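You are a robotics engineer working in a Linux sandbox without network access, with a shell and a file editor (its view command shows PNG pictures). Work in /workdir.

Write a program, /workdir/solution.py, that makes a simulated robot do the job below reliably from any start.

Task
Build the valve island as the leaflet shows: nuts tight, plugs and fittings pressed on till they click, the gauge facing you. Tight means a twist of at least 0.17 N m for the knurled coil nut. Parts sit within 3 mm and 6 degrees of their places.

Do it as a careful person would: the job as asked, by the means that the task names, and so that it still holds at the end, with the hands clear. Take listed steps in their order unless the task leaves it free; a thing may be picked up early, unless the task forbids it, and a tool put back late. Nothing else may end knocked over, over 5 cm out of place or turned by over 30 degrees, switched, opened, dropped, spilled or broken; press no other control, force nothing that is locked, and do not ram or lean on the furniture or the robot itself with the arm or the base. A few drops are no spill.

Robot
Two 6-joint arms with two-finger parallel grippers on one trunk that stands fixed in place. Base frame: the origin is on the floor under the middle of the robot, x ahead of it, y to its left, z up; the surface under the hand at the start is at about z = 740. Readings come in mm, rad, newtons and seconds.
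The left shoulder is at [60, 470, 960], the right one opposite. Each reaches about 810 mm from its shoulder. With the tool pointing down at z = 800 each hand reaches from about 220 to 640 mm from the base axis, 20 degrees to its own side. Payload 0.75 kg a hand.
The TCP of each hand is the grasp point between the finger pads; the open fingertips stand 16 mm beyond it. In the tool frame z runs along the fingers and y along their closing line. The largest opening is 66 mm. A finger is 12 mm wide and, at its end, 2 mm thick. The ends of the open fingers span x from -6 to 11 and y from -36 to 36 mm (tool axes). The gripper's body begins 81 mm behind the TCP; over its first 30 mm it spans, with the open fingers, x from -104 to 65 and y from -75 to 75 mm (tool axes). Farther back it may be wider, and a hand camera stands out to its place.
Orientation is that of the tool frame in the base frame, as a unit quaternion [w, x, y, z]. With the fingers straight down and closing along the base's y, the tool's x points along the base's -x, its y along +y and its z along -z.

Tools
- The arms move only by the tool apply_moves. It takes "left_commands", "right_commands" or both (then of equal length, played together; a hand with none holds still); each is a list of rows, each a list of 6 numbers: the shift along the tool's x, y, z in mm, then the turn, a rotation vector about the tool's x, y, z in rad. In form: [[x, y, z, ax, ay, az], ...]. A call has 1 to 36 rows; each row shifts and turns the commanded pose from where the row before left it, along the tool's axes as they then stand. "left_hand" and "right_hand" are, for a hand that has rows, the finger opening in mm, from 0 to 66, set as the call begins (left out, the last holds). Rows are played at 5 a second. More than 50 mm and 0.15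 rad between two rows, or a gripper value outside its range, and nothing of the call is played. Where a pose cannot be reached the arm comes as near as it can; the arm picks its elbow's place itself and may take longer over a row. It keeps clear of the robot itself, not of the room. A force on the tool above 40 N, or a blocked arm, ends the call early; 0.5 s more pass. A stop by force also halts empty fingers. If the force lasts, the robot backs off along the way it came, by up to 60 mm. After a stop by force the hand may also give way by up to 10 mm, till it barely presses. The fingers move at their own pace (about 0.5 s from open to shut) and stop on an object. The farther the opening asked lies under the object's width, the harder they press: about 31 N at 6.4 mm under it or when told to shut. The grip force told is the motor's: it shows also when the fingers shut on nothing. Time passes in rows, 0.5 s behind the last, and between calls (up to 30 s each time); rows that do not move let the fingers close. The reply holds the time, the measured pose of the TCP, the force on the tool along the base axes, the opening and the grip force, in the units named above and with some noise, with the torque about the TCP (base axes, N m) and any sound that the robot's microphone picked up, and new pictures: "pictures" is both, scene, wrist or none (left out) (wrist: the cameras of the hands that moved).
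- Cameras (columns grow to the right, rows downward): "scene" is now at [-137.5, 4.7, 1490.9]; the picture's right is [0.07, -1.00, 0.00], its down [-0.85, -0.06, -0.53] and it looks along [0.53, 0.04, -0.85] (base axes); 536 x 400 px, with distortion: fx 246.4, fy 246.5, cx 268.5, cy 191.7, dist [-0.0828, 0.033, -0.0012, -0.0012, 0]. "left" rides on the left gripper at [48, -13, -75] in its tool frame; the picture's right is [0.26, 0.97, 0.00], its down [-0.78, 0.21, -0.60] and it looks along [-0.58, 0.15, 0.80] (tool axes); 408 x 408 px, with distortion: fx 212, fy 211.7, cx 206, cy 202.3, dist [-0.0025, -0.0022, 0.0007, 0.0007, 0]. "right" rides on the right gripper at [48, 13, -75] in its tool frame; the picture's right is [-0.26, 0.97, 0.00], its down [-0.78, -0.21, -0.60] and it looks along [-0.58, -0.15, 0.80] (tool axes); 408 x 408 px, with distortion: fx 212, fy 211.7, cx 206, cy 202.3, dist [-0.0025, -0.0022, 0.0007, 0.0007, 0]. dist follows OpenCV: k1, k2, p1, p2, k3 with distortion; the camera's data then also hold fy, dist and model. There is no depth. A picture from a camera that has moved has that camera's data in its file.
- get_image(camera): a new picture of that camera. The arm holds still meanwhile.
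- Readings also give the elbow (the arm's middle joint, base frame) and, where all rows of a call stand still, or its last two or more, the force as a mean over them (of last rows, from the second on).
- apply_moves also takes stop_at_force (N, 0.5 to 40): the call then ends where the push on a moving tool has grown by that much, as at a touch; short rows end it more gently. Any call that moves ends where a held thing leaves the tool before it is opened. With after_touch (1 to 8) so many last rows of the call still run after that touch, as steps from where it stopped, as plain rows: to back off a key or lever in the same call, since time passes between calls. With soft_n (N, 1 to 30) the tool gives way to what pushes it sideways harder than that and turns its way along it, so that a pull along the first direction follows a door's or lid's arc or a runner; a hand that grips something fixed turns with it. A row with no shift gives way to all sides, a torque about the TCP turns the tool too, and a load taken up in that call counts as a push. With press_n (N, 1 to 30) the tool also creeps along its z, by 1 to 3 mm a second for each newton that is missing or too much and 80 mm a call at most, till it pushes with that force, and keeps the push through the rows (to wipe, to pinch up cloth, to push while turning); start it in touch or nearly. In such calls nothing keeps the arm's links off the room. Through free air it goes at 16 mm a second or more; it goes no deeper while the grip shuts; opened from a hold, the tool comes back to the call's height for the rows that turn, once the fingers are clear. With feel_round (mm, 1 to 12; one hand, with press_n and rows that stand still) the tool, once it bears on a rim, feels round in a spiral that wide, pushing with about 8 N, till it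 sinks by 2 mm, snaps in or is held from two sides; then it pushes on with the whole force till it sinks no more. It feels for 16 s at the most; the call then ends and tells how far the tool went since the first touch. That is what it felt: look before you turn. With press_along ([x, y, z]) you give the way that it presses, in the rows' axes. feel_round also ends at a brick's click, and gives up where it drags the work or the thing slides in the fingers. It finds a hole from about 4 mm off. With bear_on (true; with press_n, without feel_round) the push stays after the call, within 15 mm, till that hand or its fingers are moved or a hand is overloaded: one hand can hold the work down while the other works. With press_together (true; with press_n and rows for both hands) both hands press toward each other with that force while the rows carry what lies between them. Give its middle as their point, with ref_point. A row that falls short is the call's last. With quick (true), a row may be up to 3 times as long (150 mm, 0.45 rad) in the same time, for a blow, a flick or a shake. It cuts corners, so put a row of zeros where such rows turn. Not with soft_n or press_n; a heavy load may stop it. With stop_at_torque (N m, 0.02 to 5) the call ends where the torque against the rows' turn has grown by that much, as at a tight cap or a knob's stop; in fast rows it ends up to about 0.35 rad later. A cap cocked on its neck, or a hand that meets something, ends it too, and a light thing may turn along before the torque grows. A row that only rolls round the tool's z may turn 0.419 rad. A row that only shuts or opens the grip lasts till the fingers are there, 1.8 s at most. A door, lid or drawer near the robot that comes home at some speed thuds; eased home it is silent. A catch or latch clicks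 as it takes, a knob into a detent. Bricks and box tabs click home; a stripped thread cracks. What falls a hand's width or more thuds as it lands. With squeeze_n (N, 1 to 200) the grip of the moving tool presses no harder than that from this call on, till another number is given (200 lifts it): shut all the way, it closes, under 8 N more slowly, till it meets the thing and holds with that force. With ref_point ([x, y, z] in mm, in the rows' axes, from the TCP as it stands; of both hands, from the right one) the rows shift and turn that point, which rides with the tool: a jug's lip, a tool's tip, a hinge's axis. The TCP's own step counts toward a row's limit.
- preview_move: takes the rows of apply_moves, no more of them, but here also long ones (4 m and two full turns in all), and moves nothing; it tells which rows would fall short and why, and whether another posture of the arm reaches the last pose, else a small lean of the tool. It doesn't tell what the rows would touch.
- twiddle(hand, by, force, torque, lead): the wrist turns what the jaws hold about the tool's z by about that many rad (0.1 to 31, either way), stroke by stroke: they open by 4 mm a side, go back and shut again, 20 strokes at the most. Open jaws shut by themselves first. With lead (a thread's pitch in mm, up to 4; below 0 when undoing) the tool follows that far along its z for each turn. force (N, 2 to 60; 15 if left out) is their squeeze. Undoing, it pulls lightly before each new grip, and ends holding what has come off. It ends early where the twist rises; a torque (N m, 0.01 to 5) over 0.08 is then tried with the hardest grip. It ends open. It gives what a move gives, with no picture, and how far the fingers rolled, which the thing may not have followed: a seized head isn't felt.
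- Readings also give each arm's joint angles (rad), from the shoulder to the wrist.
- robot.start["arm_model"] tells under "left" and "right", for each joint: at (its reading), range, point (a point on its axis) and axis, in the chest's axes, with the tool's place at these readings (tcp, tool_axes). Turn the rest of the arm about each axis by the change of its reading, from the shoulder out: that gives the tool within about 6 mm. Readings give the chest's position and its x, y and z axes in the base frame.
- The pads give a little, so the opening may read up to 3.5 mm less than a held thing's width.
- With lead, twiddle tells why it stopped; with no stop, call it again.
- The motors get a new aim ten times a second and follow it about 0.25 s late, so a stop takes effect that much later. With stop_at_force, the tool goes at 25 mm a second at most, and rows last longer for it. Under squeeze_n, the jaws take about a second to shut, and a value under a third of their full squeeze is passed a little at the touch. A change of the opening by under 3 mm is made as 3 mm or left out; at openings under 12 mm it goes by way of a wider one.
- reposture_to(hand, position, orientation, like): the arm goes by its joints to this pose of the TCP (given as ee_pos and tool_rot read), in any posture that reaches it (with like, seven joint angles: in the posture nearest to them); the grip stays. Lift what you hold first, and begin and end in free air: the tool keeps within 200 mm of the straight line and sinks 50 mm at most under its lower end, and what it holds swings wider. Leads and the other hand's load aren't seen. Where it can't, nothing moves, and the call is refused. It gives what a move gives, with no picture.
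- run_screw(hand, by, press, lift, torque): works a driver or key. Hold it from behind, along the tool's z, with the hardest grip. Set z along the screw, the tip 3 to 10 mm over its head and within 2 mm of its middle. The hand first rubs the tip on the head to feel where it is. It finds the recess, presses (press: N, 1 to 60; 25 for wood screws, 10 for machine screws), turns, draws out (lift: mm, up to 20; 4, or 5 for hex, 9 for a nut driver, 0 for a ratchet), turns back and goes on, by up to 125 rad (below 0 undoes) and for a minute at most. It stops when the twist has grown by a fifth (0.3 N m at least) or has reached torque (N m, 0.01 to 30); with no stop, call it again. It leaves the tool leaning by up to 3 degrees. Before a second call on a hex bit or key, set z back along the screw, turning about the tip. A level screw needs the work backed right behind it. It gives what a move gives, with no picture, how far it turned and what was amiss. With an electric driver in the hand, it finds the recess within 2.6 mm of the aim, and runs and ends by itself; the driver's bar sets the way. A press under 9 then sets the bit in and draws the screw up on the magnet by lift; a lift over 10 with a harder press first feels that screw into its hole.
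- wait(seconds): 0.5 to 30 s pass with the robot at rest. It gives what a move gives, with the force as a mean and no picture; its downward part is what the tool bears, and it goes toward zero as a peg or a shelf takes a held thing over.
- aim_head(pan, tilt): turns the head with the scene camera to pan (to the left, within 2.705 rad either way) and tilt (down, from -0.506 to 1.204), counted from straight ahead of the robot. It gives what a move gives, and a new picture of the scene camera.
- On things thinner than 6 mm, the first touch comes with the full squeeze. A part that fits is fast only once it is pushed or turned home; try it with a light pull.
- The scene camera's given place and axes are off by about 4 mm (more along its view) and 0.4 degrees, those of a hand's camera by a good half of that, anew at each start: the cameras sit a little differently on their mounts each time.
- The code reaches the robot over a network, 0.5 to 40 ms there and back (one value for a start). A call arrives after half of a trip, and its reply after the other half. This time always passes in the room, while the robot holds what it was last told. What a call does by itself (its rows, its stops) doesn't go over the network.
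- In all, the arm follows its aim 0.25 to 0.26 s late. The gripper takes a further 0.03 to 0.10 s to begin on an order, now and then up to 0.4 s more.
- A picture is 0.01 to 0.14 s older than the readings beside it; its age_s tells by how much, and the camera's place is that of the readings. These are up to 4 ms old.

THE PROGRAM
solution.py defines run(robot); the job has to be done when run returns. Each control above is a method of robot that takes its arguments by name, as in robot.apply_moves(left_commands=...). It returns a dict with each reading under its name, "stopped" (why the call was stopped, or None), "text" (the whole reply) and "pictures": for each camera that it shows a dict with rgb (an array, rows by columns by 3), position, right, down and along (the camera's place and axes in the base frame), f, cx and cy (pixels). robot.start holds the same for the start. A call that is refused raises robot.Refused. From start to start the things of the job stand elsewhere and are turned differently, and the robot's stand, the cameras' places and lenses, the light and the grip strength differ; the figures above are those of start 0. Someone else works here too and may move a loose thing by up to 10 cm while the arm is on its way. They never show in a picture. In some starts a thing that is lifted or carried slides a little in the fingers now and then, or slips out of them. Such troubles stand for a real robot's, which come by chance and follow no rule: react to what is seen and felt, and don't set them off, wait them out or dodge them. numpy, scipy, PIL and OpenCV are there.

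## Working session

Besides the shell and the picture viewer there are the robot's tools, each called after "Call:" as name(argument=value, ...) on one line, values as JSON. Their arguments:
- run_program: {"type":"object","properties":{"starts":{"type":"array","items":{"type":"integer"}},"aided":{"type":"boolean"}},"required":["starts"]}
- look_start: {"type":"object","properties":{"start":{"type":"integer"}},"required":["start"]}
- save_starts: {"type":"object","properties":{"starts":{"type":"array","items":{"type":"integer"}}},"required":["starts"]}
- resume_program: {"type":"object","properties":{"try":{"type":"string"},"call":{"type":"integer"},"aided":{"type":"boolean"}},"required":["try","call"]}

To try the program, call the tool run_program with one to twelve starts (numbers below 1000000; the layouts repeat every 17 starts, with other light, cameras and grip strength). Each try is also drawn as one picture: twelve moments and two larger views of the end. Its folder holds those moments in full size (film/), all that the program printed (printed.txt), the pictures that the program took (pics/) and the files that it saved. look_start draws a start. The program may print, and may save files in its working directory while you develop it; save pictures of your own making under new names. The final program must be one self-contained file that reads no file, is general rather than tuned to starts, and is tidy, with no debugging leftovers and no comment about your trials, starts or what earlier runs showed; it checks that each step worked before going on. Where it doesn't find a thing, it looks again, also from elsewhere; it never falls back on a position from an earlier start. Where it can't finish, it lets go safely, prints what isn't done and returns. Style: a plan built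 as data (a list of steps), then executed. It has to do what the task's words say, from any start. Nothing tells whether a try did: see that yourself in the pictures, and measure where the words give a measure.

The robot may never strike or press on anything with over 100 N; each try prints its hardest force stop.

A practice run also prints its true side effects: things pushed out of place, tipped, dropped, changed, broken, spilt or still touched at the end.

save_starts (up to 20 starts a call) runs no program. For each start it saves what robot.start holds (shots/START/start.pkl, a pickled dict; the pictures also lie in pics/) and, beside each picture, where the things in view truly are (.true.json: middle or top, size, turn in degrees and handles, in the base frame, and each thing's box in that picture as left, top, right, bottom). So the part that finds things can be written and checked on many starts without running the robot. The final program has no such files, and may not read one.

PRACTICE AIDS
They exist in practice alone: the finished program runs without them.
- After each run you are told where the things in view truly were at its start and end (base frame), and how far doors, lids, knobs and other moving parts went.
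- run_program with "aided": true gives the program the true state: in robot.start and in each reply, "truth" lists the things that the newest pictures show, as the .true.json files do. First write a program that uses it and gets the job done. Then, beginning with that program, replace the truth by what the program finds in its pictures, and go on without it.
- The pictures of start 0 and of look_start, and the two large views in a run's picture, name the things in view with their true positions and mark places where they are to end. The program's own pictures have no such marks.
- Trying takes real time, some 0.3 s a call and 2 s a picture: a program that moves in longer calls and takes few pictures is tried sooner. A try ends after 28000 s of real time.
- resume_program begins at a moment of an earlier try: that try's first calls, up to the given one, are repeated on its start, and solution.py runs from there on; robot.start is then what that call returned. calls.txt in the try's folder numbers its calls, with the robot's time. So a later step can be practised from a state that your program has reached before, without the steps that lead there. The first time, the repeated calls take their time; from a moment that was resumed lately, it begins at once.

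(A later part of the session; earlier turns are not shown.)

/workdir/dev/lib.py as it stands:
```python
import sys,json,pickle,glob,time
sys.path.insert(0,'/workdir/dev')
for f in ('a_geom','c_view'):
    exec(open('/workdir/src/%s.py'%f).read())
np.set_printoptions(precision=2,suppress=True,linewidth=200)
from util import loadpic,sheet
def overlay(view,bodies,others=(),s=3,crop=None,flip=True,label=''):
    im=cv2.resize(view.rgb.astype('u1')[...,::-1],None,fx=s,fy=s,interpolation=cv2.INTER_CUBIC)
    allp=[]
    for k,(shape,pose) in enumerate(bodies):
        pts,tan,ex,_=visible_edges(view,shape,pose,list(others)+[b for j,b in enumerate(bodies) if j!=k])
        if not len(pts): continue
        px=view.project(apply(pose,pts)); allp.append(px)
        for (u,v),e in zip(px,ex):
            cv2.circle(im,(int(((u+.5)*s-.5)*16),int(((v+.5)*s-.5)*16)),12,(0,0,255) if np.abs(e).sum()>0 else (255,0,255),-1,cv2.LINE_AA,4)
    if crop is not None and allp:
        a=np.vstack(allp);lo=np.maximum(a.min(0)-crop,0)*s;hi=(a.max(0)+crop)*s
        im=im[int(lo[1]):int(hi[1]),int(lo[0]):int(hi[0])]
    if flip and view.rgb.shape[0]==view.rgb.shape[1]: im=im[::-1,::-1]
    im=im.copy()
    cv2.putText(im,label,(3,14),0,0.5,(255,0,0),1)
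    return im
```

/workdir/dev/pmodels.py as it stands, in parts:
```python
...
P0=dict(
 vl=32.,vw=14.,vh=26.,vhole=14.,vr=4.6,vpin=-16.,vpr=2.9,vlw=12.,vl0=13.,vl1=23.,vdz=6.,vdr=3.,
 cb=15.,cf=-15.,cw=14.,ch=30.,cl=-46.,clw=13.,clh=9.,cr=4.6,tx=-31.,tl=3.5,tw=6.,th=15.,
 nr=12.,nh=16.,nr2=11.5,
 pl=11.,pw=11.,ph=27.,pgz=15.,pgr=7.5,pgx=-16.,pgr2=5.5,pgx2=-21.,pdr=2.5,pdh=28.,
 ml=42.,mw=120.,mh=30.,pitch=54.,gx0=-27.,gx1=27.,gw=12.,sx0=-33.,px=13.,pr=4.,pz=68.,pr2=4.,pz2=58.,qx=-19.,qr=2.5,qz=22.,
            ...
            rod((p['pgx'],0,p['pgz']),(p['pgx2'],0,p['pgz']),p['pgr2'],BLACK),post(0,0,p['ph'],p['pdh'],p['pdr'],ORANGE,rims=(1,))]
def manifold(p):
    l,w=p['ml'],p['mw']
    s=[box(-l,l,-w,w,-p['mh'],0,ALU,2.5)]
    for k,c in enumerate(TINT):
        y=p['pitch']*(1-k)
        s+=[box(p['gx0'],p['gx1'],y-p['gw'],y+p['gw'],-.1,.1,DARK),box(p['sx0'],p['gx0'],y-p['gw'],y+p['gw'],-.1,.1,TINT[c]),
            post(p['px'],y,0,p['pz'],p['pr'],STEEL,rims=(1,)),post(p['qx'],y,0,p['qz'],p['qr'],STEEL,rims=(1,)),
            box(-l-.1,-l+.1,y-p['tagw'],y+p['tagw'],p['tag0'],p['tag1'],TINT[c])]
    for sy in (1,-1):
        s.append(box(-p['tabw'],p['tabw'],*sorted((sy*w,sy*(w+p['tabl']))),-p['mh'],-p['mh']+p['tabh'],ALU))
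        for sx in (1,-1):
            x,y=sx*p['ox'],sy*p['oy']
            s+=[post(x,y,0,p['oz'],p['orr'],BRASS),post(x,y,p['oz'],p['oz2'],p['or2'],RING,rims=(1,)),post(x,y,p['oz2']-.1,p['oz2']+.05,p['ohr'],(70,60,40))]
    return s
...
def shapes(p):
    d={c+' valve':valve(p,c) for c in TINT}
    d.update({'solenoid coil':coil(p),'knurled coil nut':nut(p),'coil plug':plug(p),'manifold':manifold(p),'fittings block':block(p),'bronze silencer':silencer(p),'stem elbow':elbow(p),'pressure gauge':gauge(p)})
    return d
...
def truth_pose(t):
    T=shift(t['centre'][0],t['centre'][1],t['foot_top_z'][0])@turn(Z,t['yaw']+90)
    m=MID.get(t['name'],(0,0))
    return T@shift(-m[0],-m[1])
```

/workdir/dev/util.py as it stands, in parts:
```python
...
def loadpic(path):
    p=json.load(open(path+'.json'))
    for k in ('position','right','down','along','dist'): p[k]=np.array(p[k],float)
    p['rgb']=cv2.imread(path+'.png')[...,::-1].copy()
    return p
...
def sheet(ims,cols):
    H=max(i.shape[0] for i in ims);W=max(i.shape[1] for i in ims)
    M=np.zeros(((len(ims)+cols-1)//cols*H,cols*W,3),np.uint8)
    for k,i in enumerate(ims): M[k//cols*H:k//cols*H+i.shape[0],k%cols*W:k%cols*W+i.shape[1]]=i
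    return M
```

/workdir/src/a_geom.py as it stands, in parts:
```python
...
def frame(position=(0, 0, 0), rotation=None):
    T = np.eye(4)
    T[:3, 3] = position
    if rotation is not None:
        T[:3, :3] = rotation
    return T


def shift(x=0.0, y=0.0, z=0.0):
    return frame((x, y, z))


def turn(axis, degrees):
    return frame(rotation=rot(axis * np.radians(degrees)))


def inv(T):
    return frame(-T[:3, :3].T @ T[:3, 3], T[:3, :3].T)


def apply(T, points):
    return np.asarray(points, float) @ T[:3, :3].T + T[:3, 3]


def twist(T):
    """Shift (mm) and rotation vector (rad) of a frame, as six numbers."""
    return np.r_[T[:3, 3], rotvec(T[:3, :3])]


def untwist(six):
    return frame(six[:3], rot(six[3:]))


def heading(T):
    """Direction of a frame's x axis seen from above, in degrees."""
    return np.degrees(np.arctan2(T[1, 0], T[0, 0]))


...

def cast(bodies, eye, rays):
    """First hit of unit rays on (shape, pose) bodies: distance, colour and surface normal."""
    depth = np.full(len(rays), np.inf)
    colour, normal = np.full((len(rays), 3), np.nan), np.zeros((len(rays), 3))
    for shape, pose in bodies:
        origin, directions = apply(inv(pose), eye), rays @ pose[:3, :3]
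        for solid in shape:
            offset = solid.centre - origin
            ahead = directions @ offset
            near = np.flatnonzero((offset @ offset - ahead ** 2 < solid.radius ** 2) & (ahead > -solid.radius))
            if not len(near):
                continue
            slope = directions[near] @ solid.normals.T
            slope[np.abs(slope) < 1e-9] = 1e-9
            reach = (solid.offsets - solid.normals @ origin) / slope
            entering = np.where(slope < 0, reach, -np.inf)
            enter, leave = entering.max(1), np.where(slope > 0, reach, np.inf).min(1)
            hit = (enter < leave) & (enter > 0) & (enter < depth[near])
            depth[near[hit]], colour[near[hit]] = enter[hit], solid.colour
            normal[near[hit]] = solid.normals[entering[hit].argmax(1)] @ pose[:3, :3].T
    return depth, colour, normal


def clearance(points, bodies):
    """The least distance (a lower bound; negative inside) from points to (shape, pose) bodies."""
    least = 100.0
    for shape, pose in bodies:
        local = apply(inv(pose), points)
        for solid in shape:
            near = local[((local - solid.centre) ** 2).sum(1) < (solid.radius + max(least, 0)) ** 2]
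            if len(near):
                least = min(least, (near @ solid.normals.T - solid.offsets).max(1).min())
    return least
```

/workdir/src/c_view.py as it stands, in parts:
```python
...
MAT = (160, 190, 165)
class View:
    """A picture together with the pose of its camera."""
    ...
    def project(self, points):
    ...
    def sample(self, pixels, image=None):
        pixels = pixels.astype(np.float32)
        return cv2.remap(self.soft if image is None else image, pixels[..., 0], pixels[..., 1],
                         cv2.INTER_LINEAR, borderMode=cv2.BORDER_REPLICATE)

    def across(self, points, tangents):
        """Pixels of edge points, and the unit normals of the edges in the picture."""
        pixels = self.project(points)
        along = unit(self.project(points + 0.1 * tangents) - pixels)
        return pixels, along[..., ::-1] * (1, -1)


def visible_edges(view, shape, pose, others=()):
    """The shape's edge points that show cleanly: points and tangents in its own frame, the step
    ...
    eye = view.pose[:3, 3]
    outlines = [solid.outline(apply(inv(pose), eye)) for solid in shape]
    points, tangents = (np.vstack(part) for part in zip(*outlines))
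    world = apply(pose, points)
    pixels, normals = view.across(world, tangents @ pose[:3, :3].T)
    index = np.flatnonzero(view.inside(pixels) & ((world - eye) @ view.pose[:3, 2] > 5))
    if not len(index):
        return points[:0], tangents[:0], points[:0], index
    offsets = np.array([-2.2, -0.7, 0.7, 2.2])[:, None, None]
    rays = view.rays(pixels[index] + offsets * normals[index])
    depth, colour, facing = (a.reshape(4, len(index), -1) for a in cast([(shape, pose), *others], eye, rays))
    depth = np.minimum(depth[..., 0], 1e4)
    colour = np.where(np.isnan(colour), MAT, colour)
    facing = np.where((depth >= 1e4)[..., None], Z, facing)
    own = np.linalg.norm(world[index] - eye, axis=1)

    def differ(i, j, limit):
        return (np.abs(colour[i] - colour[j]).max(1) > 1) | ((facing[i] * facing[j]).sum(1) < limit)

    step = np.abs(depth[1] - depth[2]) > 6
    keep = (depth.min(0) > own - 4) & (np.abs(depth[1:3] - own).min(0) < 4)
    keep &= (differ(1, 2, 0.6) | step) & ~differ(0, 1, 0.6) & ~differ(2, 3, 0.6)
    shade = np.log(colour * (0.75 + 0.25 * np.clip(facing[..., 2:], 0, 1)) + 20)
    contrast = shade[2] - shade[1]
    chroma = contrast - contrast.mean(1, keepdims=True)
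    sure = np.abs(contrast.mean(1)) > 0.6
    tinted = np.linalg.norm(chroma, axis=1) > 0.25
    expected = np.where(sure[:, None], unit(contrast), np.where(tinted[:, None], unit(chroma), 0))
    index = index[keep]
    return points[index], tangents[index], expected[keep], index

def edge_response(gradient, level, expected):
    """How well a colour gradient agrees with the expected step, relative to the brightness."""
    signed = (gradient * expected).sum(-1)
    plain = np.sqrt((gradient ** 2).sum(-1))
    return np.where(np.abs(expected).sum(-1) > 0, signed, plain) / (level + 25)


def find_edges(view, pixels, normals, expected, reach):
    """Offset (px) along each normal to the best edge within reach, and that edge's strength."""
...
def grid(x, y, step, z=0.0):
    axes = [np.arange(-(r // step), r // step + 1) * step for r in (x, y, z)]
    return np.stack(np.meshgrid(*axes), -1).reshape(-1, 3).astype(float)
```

```bash
cd /workdir && cat > dev/cal.py <<'EOF'
exec(open('/workdir/dev/lib.py').read())
exec(open('/workdir/dev/pmodels.py').read())
def things0():
    seen={}
    for f in glob.glob('/workdir/shots/0/pics/*.true.json'):
        for t in json.load(open(f))['things']: seen[(t['name'],tuple(t['centre']))]=t
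    O=[[t['name'],truth_pose(t)] for k,t in sorted(seen.items())]
    O.append(['manifold',shift(578,-52,770)])
    O.append(['fittings block',shift(644.5,-274,740)@turn(Z,22)])
    return O
# crude finger mask in picture (dark region mask fixed per hand/opening 66)
def finger_mask(pic,hand):
    return MASK[hand]
def build_masks():
    M={}
    for h,ns in (('right',['009','010','012','013','017','019','023','030']),('left',['034','035','037','038','039','041','050','052'])):
        st=np.array([loadpic('/workdir/runs/006_start0/pics/%s_%s'%(n,h))['rgb'].mean(2) for n in ns])
        M[h]=cv2.dilate((np.sort(st,0)[-2]<100).astype('u1'),np.ones((9,9),'u1'))
    return M
MASK=build_masks()
def scene_edges(view,bodies,hand):
    out=[]
    for k,(shape,pose) in enumerate(bodies):
        c=pose[:3,3]
        if np.linalg.norm(c-view.pose[:3,3])>330 : continue
        pts,tan,ex,idx=visible_edges(view,shape,pose,[b for j,b in enumerate(bodies) if j!=k])
        if not len(pts): continue
        px=view.project(apply(pose,pts)).round().astype(int)
        ok=MASK[hand][px[:,1],px[:,0]]==0
        if ok.sum()>10: out.append((k,pts[ok],tan[ok],ex[ok],idx[ok]))
    return out
def coarse(view,bodies,hand):
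    E=scene_edges(view,bodies,hand)
    W=np.vstack([apply(bodies[k][1],p) for k,p,t,e,i in E]);T=np.vstack([t@bodies[k][1][:3,:3].T for k,p,t,e,i in E]);X_=np.vstack([e for k,p,t,e,i in E])
    ev=slice(None,None,1+len(W)//400);W,T,X_=W[ev],T[ev],X_[ev]
    blur=2.0
    image=cv2.GaussianBlur(view.rgb,(0,0),blur);sl=[cv2.Sobel(image,cv2.CV_32F,*o)*blur/4 for o in((1,0),(0,1))];level=cv2.GaussianBlur(view.rgb.mean(2),(0,0),3)
    base=view.pose.copy();best=(-1,None)
    mv=grid(24,24,2)[:,:2]
    for roll in (-4.5,-3,-1.5,0,1.5,3,4.5):
      for dz in (-6,0,6):
        view.pose=base@turn(Z,roll)@shift(z=dz)
        px,n=view.across(W,T);px=px+mv[:,None]
        du,dv=(view.sample(px,s) for s in sl);b=view.sample(px,level)
        r=edge_response(du*n[:,:1]+dv*n[:,1:],b,X_)-edge_response(dv*n[:,:1]-du*n[:,1:],b,np.zeros(3))
        sc=np.tanh(r/.2).mean(1);i=sc.argmax()
        if sc[i]>best[0]: best=(sc[i],view.pose@frame(rotation=rot(np.array([mv[i,1],-mv[i,0],0])/230)))
    view.pose=best[1];return best[0]
LIST=[('006',n,'right') for n in '009 010 012 013 014 015 017 018 019 020 023 025 027 030'.split()]+[('006',n,'left') for n in '034 035 037 038 039 041 042 045 050 051 052'.split()]+\
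 [('005',n,'right') for n in '004 132 134 135 136'.split()]+[('005',n,'left') for n in '137 140 143'.split()]+[('004',n,'left') for n in ('013','014')]+[('004',n,'right') for n in '023 024 025 026 028'.split()]
def load_views():
    return [View(loadpic('/workdir/runs/%s_start0/pics/%s_%s'%l)) for l in LIST]
def present(O,l):
    skip=set()
    if l[0]!='006' or int(l[1])>35 and l[2]=='left': skip.add('red valve')
    return [k for k,o in enumerate(O) if o[0] not in skip]
if __name__=='__main__':
    O=things0();V=load_views();S=shapes(P0);ims=[]
    for l,v in zip(LIST,V):
        B=[(S[O[k][0]],O[k][1]) for k in present(O,l)]
        t0=time.time();told=v.pose.copy()
        try: sc=coarse(v,B,l[2])
        except ValueError: print(l,'none');continue
        print(l,round(sc,2),twist(inv(told)@v.pose)*[1,1,1,57,57,57],round(time.time()-t0,1))
        ims.append(overlay(v,B,s=1.5,label=' '.join(l)))
    pickle.dump((dict(P0),O,[v.pose for v in V]),open('/workdir/tmp/cal0.pkl','wb'))
    for k in range(0,len(ims),9): cv2.imwrite('/workdir/tmp/c%d.png'%(k//9),sheet(ims[k:k+9],3))
EOF
python dev/cal.py
```

```text
('006', '009', 'right') 0.32 [ 0.    0.    0.   -2.08 -2.4  -4.48] 1.8
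('006', '010', 'right') 0.45 [ 0.    0.    0.   -0.04 -0.99 -4.48] 0.9
('006', '012', 'right') 0.32 [ 0.    0.    0.   -1.07 -1.94 -4.48] 1.3
('006', '013', 'right') 0.42 [ 0.    0.    0.   -0.53 -1.47 -2.98] 1.6
('006', '014', 'right') 0.37 [ 0.    0.    0.   -0.03 -0.99 -2.98] 1.6
('006', '015', 'right') 0.32 [ 0.    0.    0.   -0.52 -0.98 -2.98] 1.3
('006', '017', 'right') 0.3 [ 0.    0.    0.   -0.52 -0.98 -2.98] 1.7
('006', '018', 'right') 0.31 [ 0.    0.    0.   -0.52 -0.98 -2.98] 1.4
('006', '019', 'right') 0.48 [-0.    0.    6.   -0.52 -1.48 -1.49] 1.2
('006', '020', 'right') 0.48 [ 0.    0.    0.   -0.52 -0.98 -2.98] 1.5
('006', '023', 'right') 0.31 [ 0.    0.    0.   -1.95  2.5  -1.49] 0.9
('006', '025', 'right') 0.35 [ 0.    0.    0.   -1.45  2.99 -1.49] 0.9
('006', '027', 'right') 0.32 [ 0.    0.    0.   -0.93  2.5  -2.98] 1.2
('006', '030', 'right') 0.37 [ 0.    0.   -6.   -0.46  2.98 -1.49] 1.2
('006', '034', 'left') 0.55 [ 0.    0.    0.    1.37 -4.5  -2.98] 1.2
('006', '035', 'left') 0.07 [ 0.    0.    0.    0.86 -4.98 -2.98] 1.0
('006', '037', 'left') 0.28 [ 0.    0.    6.    1.85 -5.01 -2.98] 1.2
('006', '038', 'left') 0.42 [ 0.    0.    0.   -0.6  -3.95 -2.98] 1.6
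('006', '039', 'left') 0.55 [-0.    0.   -6.   -1.07 -2.95 -2.98] 1.3
('006', '041', 'left') 0.39 [ 0.    0.    0.   -0.54 -3.46 -1.49] 1.3
('006', '042', 'left') 0.46 [ 0.    0.    0.   -0.54 -3.46 -1.49] 1.5
('006', '045', 'left') 0.46 [ 0.    0.    6.   -0.99  4.96  0.  ] 1.1
('006', '050', 'left') 0.55 [ 0.    0.    0.    0.03  0.99 -2.98] 1.3
('006', '051', 'left') 0.55 [ 0.    0.    0.   -1.42  2.52 -2.98] 1.3
('006', '052', 'left') 0.53 [ 0.    0.    0.   -0.37  4.97 -2.98] 1.1
('005', '004', 'right') 0.57 [ 0.    0.    0.   -0.51 -0.98 -1.49] 1.3
('005', '132', 'right') 0.41 [ 0.   -0.    6.   -1.03 -1.46 -2.98] 1.5
('005', '134', 'right') 0.51 [ 0.    0.    0.   -0.52 -0.98 -2.98] 1.4
('005', '135', 'right') 0.47 [ 0.    0.    6.    0.47 -1.   -2.98] 1.4
('005', '136', 'right') 0.38 [ 0.   -0.   -6.   -0.51 -0.48 -2.98] 1.5
('005', '137', 'left') 0.6 [ 0.    0.    0.   -4.46 -0.5  -0.  ] 0.6
('005', '140', 'left') 0.61 [ 0.    0.    0.   -4.46 -0.5  -0.  ] 0.4
('005', '143', 'left') 0.6 [ 0.    0.    0.   -4.46 -0.5   0.  ] 0.5
('004', '013', 'left') 0.37 [ 0.    0.    0.   -0.42  5.95 -1.49] 1.3
('004', '014', 'left') 0.28 [ 0.    0.    0.   -2.63  5.88  2.98] 1.4
('004', '023', 'right') 0.53 [ 0.   -0.    6.    1.56  2.93 -2.98] 1.6
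('004', '024', 'right') 0.43 [ 0.    0.    0.    0.12  4.46 -2.98] 1.2
('004', '025', 'right') 0.59 [ 0.    0.    0.   -0.89  3.99 -2.98] 1.2
('004', '026', 'right') 0.25 [ 0.    0.    0.   -0.87  4.49 -2.98] 1.6
('004', '028', 'right') 0.51 [ 0.    0.    0.   -0.87  4.49 -2.98] 1.5
```

View /workdir/tmp/c1.png

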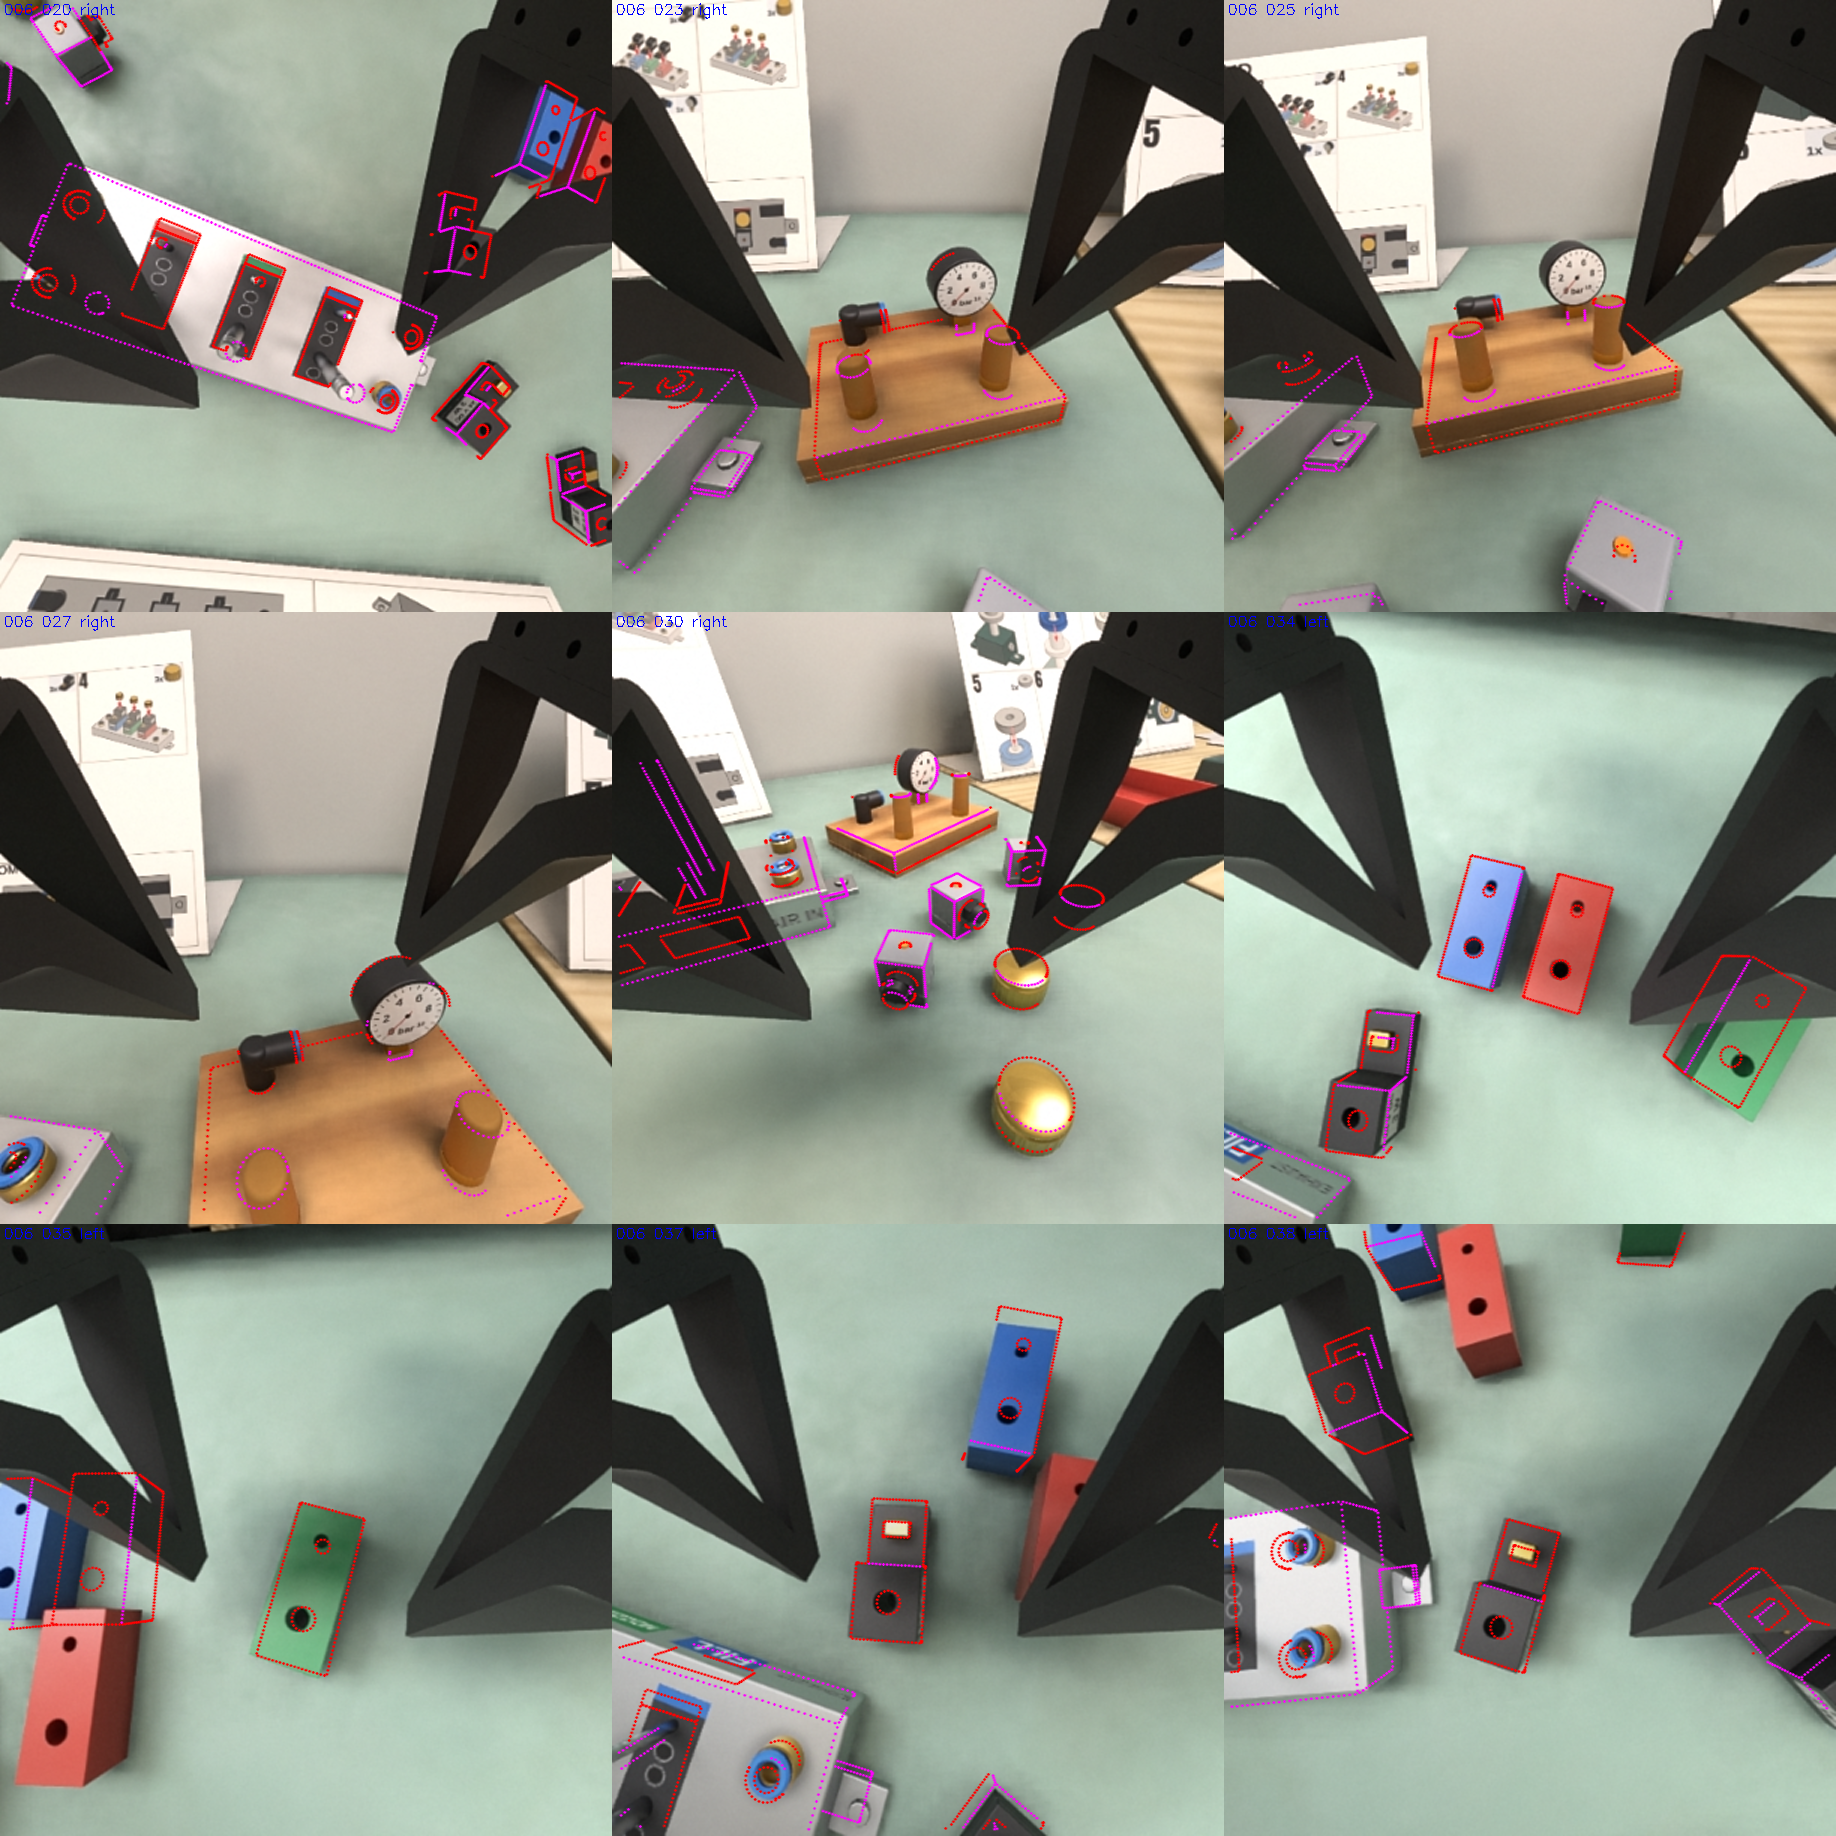

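```bash
cd /workdir && python - <<'EOF'
s=open('src/a_geom.py').read()
old=s[s.index('def cast('):s.index('def clearance(')]
new='''def cast(bodies, eye, rays):
    """First hit of unit rays on (shape, pose) bodies: distance, number of the solid (-1 for
    none) and surface normal."""
    depth, struck = np.full(len(rays), 1e4), np.full(len(rays), -1)
    normal = np.tile(Z, (len(rays), 1))
    number = -1
    for shape, pose in bodies:
        origin, directions = apply(inv(pose), eye), rays @ pose[:3, :3]
        for number, solid in enumerate(shape, number + 1):
            offset = solid.centre - origin
            ahead = directions @ offset
            near = np.flatnonzero((offset @ offset - ahead ** 2 < solid.radius ** 2) & (ahead > -solid.radius))
            if not len(near):
                continue
            slope = directions[near] @ solid.normals.T
            slope[np.abs(slope) < 1e-9] = 1e-9
            reach = (solid.offsets - solid.normals @ origin) / slope
            entering = np.where(slope < 0, reach, -np.inf)
            enter, leave = entering.max(1), np.where(slope > 0, reach, np.inf).min(1)
            hit = (enter < leave) & (enter > 0) & (enter < depth[near])
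            depth[near[hit]], struck[near[hit]] = enter[hit], number
            normal[near[hit]] = solid.normals[entering[hit].argmax(1)] @ pose[:3, :3].T
    return depth, struck, normal


'''
open('src/a_geom.py','w').write(s.replace(old,new))
s=open('src/c_view.py').read()
old=s[s.index('    offsets = np.array([-2.2'):s.index('    shade = np.log')]
new='''    bodies = [(shape, pose), *others]
    rays = view.rays(pixels[index] + np.array([-2.2, -0.7, 0.7, 2.2, 0])[:, None, None] * normals[index])
    depth, struck, facing = (a.reshape(5, len(index), *a.shape[1:]) for a in cast(bodies, eye, rays))
    colour = np.array([solid.colour for body, _ in bodies for solid in body] + [MAT])[struck]
    own = struck == np.repeat(np.arange(len(shape)), [len(o[0]) for o in outlines])[index]
    distance = np.linalg.norm(world[index] - eye, axis=1)

    def differ(i, j):
        return (np.abs(colour[i] - colour[j]).max(1) > 1) | ((facing[i] * facing[j]).sum(1) < 0.6)

    keep = (depth[4] > distance - 1) & own[1:3].any(0) & (own | (depth > distance - 4)).all(0)
    keep &= (differ(1, 2) | (np.abs(depth[1] - depth[2]) > 6)) & ~differ(0, 1) & ~differ(2, 3)
'''
open('src/c_view.py','w').write(s.replace(old,new))
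EOF
sed -i "s/int(l\[1\])>35 and/int(l[1])>34 and/" dev/cal.py
cat > dev/bundle.py <<'EOF'
__name__0=__name__;__name__='x'
exec(open('/workdir/dev/cal.py').read())
import scipy.sparse as sp
P,O,poses=pickle.load(open(sys.argv[1],'rb'))
for k in P0:
    if k not in P: P[k]=P0[k]
for a in sys.argv[4:]:
    k,v=a.split('=');P[k]=float(v)
V=load_views();told=[v.pose.copy() for v in V]
for v,p in zip(V,poses): v.pose=p
O0=things0()
keys=list(P);NP=len(keys);NO=len(O);NV=len(V)
FIX={'vl':32,'vw':14,'vh':26,'cw':14,'ch':30,'gr':20,'gz':42,'sz':46,'sz0':11,'gn0':11}
P.update(FIX)
def outline(shape,eye):
    return np.vstack([s.outline(eye)[0] for s in shape])
def params_of():
    D={}
    base=shapes(P)
    for k in keys:
        Q=dict(P);Q[k]+=1e-3;S=shapes(Q)
        for n in S:
            if any(np.abs(a.corners-b.corners).max()>1e-6 for a,b in zip(S[n],base[n])): D.setdefault(n,[]).append((keys.index(k),S[n]))
    return base,D
for reach in [float(x) for x in sys.argv[3].split(',')]:
    S,D=params_of()
    rowsJ=[];res=[];tr=[];tag=[]
    N=NP+6*NO+6*NV
    for iv,(l,v) in enumerate(zip(LIST,V)):
        ids=present(O,l);B=[(S[O[k][0]],O[k][1]) for k in ids]
        for k,pts,tan,ex,idx in scene_edges(v,B,l[2]):
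            io=ids[k];name,pose=O[io]
            W=apply(pose,pts);px,n=v.across(W,tan@pose[:3,:3].T)
            off,st=find_edges(v,px,n,ex,reach)
            J=np.zeros((len(pts),N))
            eye=apply(inv(pose),v.pose[:3,3]);b0=outline(S[name],eye)
            for ip,sh in D[name]:
                b=outline(sh,eye)
                if len(b)==len(b0): J[:,ip]=((v.project(apply(pose,b[idx]))-px)*n).sum(1)/1e-3
            for j in range(6):
                d=np.zeros(6);d[j]=1e-4
                J[:,NP+6*io+j]=((v.project(apply(pose@untwist(d),pts))-px)*n).sum(1)/1e-4
                keep=v.pose;v.pose=keep@untwist(d);J[:,NP+6*NO+6*iv+j]=((v.project(W)-px)*n).sum(1)/1e-4;v.pose=keep
            rowsJ.append(sp.csr_matrix(J));res.append(off);tr.append(np.clip((st-.02)/.15,0,1));tag+= [(iv,io)]*len(off)
    J=sp.vstack(rowsJ).tocsr();r=np.concatenate(res);t=np.concatenate(tr);tag=np.array(tag)
    sig=np.zeros(N);x0=np.zeros(N)
    for i,k in enumerate(keys): sig[i]=1e-3 if k in FIX else 2.
    for io,(name,pose) in enumerate(O):
        s=slice(NP+6*io,NP+6*io+6)
        if name=='manifold':
            sig[s]=[5,5,3,1e-5,1e-5,.02]
            # foot on the table
        elif name=='fittings block': sig[s]=[5,5,1e-3,1e-5,1e-5,.005]; x0[s][5]=twist(inv(O0[io][1])@pose)[5]
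        else:
            sig[s]=[.1,.1,1e-3,1e-5,1e-5,.002];x0[s]=twist(inv(O0[io][1])@pose)
            if name in MID: sig[s][:2]=.3
    for iv in range(NV):
        s=slice(NP+6*NO+6*iv,NP+6*NO+6*iv+6);sig[s]=[4,4,4,.05,.05,.05];x0[s]=twist(inv(told[iv])@V[iv].pose)
    im=[o[0] for o in O].index('manifold')
    c=np.zeros(N);c[NP+6*im+2]=1;c[keys.index('mh')]=-1;cr=740-(O[im][1][2,3]-P['mh'])
    dx=np.zeros(N)
    for width in np.geomspace(reach,max(.2*reach,.5),6):
        w=t/(1+((r-J@dx)/width)**2)**2/(.6+.2*reach)**2/4
        H=(J.T@sp.diags(w)@J).toarray()+np.diag(sig**-2)+np.outer(c,c)*1e4
        dx=np.linalg.solve(H,J.T@(w*r)-x0/sig**2+c*cr*1e4)
    for i,k in enumerate(keys): P[k]+=dx[i]
    for io in range(NO): O[io][1]=O[io][1]@untwist(dx[NP+6*io:NP+6*io+6])
    for iv in range(NV): V[iv].pose=V[iv].pose@untwist(dx[NP+6*NO+6*iv:NP+6*NO+6*iv+6])
    e=np.abs(r-J@dx)
    print(reach,len(r),'inl',(e<1).mean().round(3),'med',np.median(e).round(3),flush=True)
sd=np.sqrt(np.diag(np.linalg.inv(H)))
print(' '.join('%s=%.2f(%.2f)'%(k,P[k],sd[i]) for i,k in enumerate(keys)))
for io,(n,p) in enumerate(O): print(n,p[:3,3],round(heading(p),2),twist(inv(O0[io][1])@p)*[1,1,1,57,57,57],(e[tag[:,1]==io]<1).mean().round(2))
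for iv,l in enumerate(LIST): print(l,twist(inv(told[iv])@V[iv].pose)*[1,1,1,57.3,57.3,57.3],(e[tag[:,0]==iv]<1).mean().round(2),(tag[:,0]==iv).sum())
pickle.dump((P,O,[v.pose for v in V]),open(sys.argv[2],'wb'))
S=shapes(P)
ims=[overlay(v,[(S[O[k][0]],O[k][1]) for k in present(O,l)],s=1.5,label=' '.join(l)) for l,v in zip(LIST,V)]
for k in range(0,len(ims),9): cv2.imwrite('/workdir/tmp/c%d.png'%(k//9),sheet(ims[k:k+9],3))
EOF
time python dev/cal.py >/dev/null; time python dev/bundle.py tmp/cal0.pkl tmp/cal1.pkl 10,8,8,6,5,4,3,2 bw=66
```

```text
10.0 36055 inl 0.647 med 0.559
8.0 36039 inl 0.771 med 0.344
8.0 36654 inl 0.781 med 0.347
6.0 36440 inl 0.817 med 0.312
5.0 36665 inl 0.835 med 0.288
4.0 36810 inl 0.846 med 0.274
3.0 36758 inl 0.854 med 0.259
2.0 36815 inl 0.86 med 0.246
vl=32.00(0.00) vw=14.00(0.00) vh=26.00(0.00) vhole=13.94(0.23) vr=4.50(0.14) vpin=-18.16(0.31) vpr=2.75(0.20) vlw=11.96(0.43) vl0=13.60(0.54) vl1=24.12(0.60) vdz=7.54(0.73) vdr=3.04(0.49) cb=14.96(0.15) cf=-14.74(0.16) cw=14.00(0.00) ch=30.00(0.00) cl=-45.79(0.16) clw=13.91(0.07) clh=10.74(0.13) cr=4.47(0.11) tx=-32.92(0.18) tl=3.41(0.13) tw=5.65(0.16) th=17.48(0.27) nr=11.17(0.13) nh=15.19(0.26) nr2=11.15(0.08) pl=10.68(0.06) pw=10.55(0.06) ph=27.54(0.18) pgz=18.16(0.27) pgr=6.59(0.16) pgx=-16.84(0.23) pgr2=4.86(0.17) pgx2=-20.59(0.15) pdr=2.26(0.11) pdh=28.38(0.33) ml=44.08(0.06) mw=124.49(0.11) mh=27.53(0.13) pitch=55.04(0.06) gx0=-24.34(0.07) gx1=31.12(0.09) gw=12.86(0.04) sx0=-30.52(0.09) px=14.28(0.09) pr=4.11(0.03) pz=67.29(0.19) pr2=4.00(2.00) pz2=58.00(2.00) qx=-17.70(0.10) qr=2.39(0.06) qz=27.91(0.34) oy=104.99(0.11) ox=25.90(0.08) orr=7.70(0.12) oz=10.50(0.96) or2=7.81(0.08) oz2=11.58(0.15) ohr=4.32(0.10) tabw=11.59(0.09) tabl=22.14(0.15) tabh=4.25(0.19) tagw=21.01(0.18) tag0=-23.59(0.26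) tag1=-6.87(0.23) bl=49.79(0.10) bw=64.85(0.13) bh=18.32(0.15) sr=6.81(0.10) sr0=7.74(0.10) sz0=11.00(0.00) sz1=16.00(2.00) sz=46.00(0.00) er=7.12(0.11) ez=27.88(0.26) el=18.32(0.25) el2=21.15(0.27) etop=36.00(2.00) er2=7.21(0.13) er3=6.55(0.32) gr=20.00(0.00) gz=42.00(0.00) gt=9.46(0.22) gdr=17.77(0.23) gn=5.74(0.30) gn0=11.00(0.00)
blue valve [378.98 102.02 740.  ] 1.97 [-0.02  0.02 -0.    0.   -0.   -0.03] 0.91
bronze silencer [ 605.1  -249.94  747.  ] 22.0 [ 0.12  0.02 -0.   -0.    0.   -0.  ] 0.85
bronze silencer [ 631.01 -314.97  747.  ] 22.0 [ 0.02  0.02  0.   -0.    0.    0.  ] 0.86
coil plug [ 468.08 -201.96  740.  ] -35.0 [ 0.04 -0.09  0.    0.   -0.   -0.  ] 0.88
coil plug [ 503.59 -246.18  740.  ] 15.01 [-0.36 -0.4  -0.    0.   -0.    0.01] 0.89
coil plug [ 531.51 -312.92  740.  ] -22.99 [-0.1  -0.   -0.    0.   -0.    0.01] 0.83
green valve [393.96 237.01 740.  ] -16.01 [-0.04 -0.    0.    0.   -0.   -0.01] 0.91
knurled coil nut [ 397.02 -219.95  740.  ] -149.0 [-0.05 -0.03 -0.    0.   -0.   -0.  ] 0.81
knurled coil nut [ 445.   -249.08  740.  ] 178.0 [-0.01  0.08  0.   -0.    0.    0.  ] 0.81
knurled coil nut [ 477.   -314.02  740.  ] 162.0 [-0.01  0.02  0.   -0.   -0.   -0.  ] 0.88
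pressure gauge [ 682.96 -294.03  747.  ] 22.0 [-0.05 -0.02 -0.    0.   -0.    0.  ] 0.82
red valve [377.02 146.96 740.  ] 0.01 [ 0.02 -0.04 -0.    0.    0.    0.01] 1.0
solenoid coil [486.35  73.72 740.  ] 11.95 [ 0.08 -0.53  0.    0.    0.   -0.05] 0.9
solenoid coil [599.2  132.84 740.  ] -22.99 [-0.02 -0.12 -0.    0.    0.    0.01] 0.91
solenoid coil [637.24 266.21 740.  ] 31.99 [ 0.07 -0.05  0.    0.   -0.   -0.01] 0.91
stem elbow [ 657.16 -229.11  747.  ] 21.99 [-0.42 -0.22  0.    0.   -0.   -0.01] 0.97
manifold [576.9  -52.7  767.53] -0.03 [-1.1  -0.7  -2.47  0.    0.   -0.03] 0.83
fittings block [ 643.98 -271.97  740.  ] 21.64 [ 0.27  2.07  0.    0.    0.   -0.36] 1.0
('006', '009', 'right') [-9.27  5.84  0.1   0.33  1.29 -3.44] 0.79 949
('006', '010', 'right') [-7.1   2.89 -0.43  0.63  1.95 -2.86] 0.75 596
('006', '012', 'right') [-8.72  3.91  0.07  0.43  1.57 -3.39] 0.84 838
('006', '013', 'right') [-10.08   4.66   0.13   0.6    1.55  -3.28] 0.91 1237
('006', '014', 'right') [-8.89  4.77  0.63  0.84  1.81 -2.87] 0.9 1087
('006', '015', 'right') [-7.32  6.88 -0.14  1.29  1.45 -2.89] 0.9 1250
('006', '017', 'right') [-8.32  5.24 -0.18  1.15  1.68 -2.75] 0.89 1645
('006', '018', 'right') [-8.14  5.1   0.47  1.12  1.79 -2.74] 0.91 1366
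('006', '019', 'right') [-6.51  6.5  -0.79  1.37  1.14 -2.71] 0.91 1297
('006', '020', 'right') [-9.84  4.54 -0.53  1.09  1.68 -2.8 ] 0.86 1502
('006', '023', 'right') [ 1.69  0.34 -0.14 -0.5   1.6  -3.05] 0.9 695
('006', '025', 'right') [ 2.5   0.19 -0.68 -0.45  2.22 -2.84] 0.86 718
('006', '027', 'right') [ 2.38 -0.58 -0.43 -0.75  1.4  -2.98] 0.9 548
('006', '030', 'right') [ 1.28 -1.63 -3.11 -0.99  2.5  -2.32] 0.87 1187
('006', '034', 'left') [-10.97  -8.79   0.81  -1.64  -0.75  -3.79] 0.9 873
('006', '035', 'left') [-11.95  -3.81  -0.85  -1.    -0.27  -3.77] 0.9 252
('006', '037', 'left') [-10.77  -9.78   2.29  -2.74  -0.57  -3.3 ] 0.81 868
('006', '038', 'left') [-13.96  -4.5    1.94  -2.28   0.94  -2.87] 0.73 748
('006', '039', 'left') [-12.87  -5.8    2.85  -2.56   1.28  -2.65] 0.91 370
('006', '041', 'left') [-15.97  -6.42   3.77  -2.33   0.3   -3.05] 0.87 1329
('006', '042', 'left') [-15.09  -3.83   2.44  -2.5    1.51  -2.27] 0.89 1245
('006', '045', 'left') [ 6.32  6.98  7.01  1.74  3.22 -1.22] 0.92 648
('006', '050', 'left') [ 5.55  2.98 -0.61  0.5  -0.4  -3.34] 0.84 1039
('006', '051', 'left') [ 5.99  3.66  0.22  0.06  0.43 -3.36] 0.8 718
('006', '052', 'left') [ 7.85  3.51  2.53  1.16  1.67 -2.78] 0.91 502
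('005', '004', 'right') [-5.83  7.45 -1.49  1.55  0.82 -2.5 ] 0.92 1289
('005', '132', 'right') [-7.84  6.65 -2.19  1.05  0.56 -2.89] 0.92 1093
('005', '134', 'right') [-6.63  8.34 -3.05  1.42  0.51 -2.94] 0.85 1412
('005', '135', 'right') [-6.17  6.19 -1.03  1.75  1.21 -2.55] 0.88 1371
('005', '136', 'right') [-6.15  5.17 -0.68  1.35  1.19 -2.85] 0.9 1352
('005', '137', 'left') [-0.48  1.11  1.2  -3.45 -1.52  0.2 ] 0.5 54
('005', '140', 'left') [-0.49  1.13  1.24 -3.49 -1.52  0.15] 0.57 49
('005', '143', 'left') [-0.51  1.11  1.23 -3.48 -1.55  0.15] 0.55 47
('004', '013', 'left') [12.38  4.24  5.41  2.15  2.22 -1.86] 0.82 856
('004', '014', 'left') [ 2.72 -4.17 -0.08 -3.02  5.71  2.04] 0.44 921
('004', '023', 'right') [ 2.17 -3.48 -1.9  -1.12  1.94 -2.44] 0.87 586
('004', '024', 'right') [ 2.96 -0.87 -3.99 -1.3   2.18 -1.83] 0.91 807
('004', '025', 'right') [ 4.58  0.85 -2.5  -0.83  1.97 -1.99] 0.83 887
('004', '026', 'right') [ 3.72 -0.9  -1.27 -1.1   2.09 -2.65] 0.86 1319
('004', '028', 'right') [ 2.41 -3.18 -3.93 -0.77  3.07 -1.94] 0.86 1265
real	1m1.147s
user	1m1.737s
sys	0m3.481s

real	2m5.580s
user	2m5.045s
sys	0m0.772s
```

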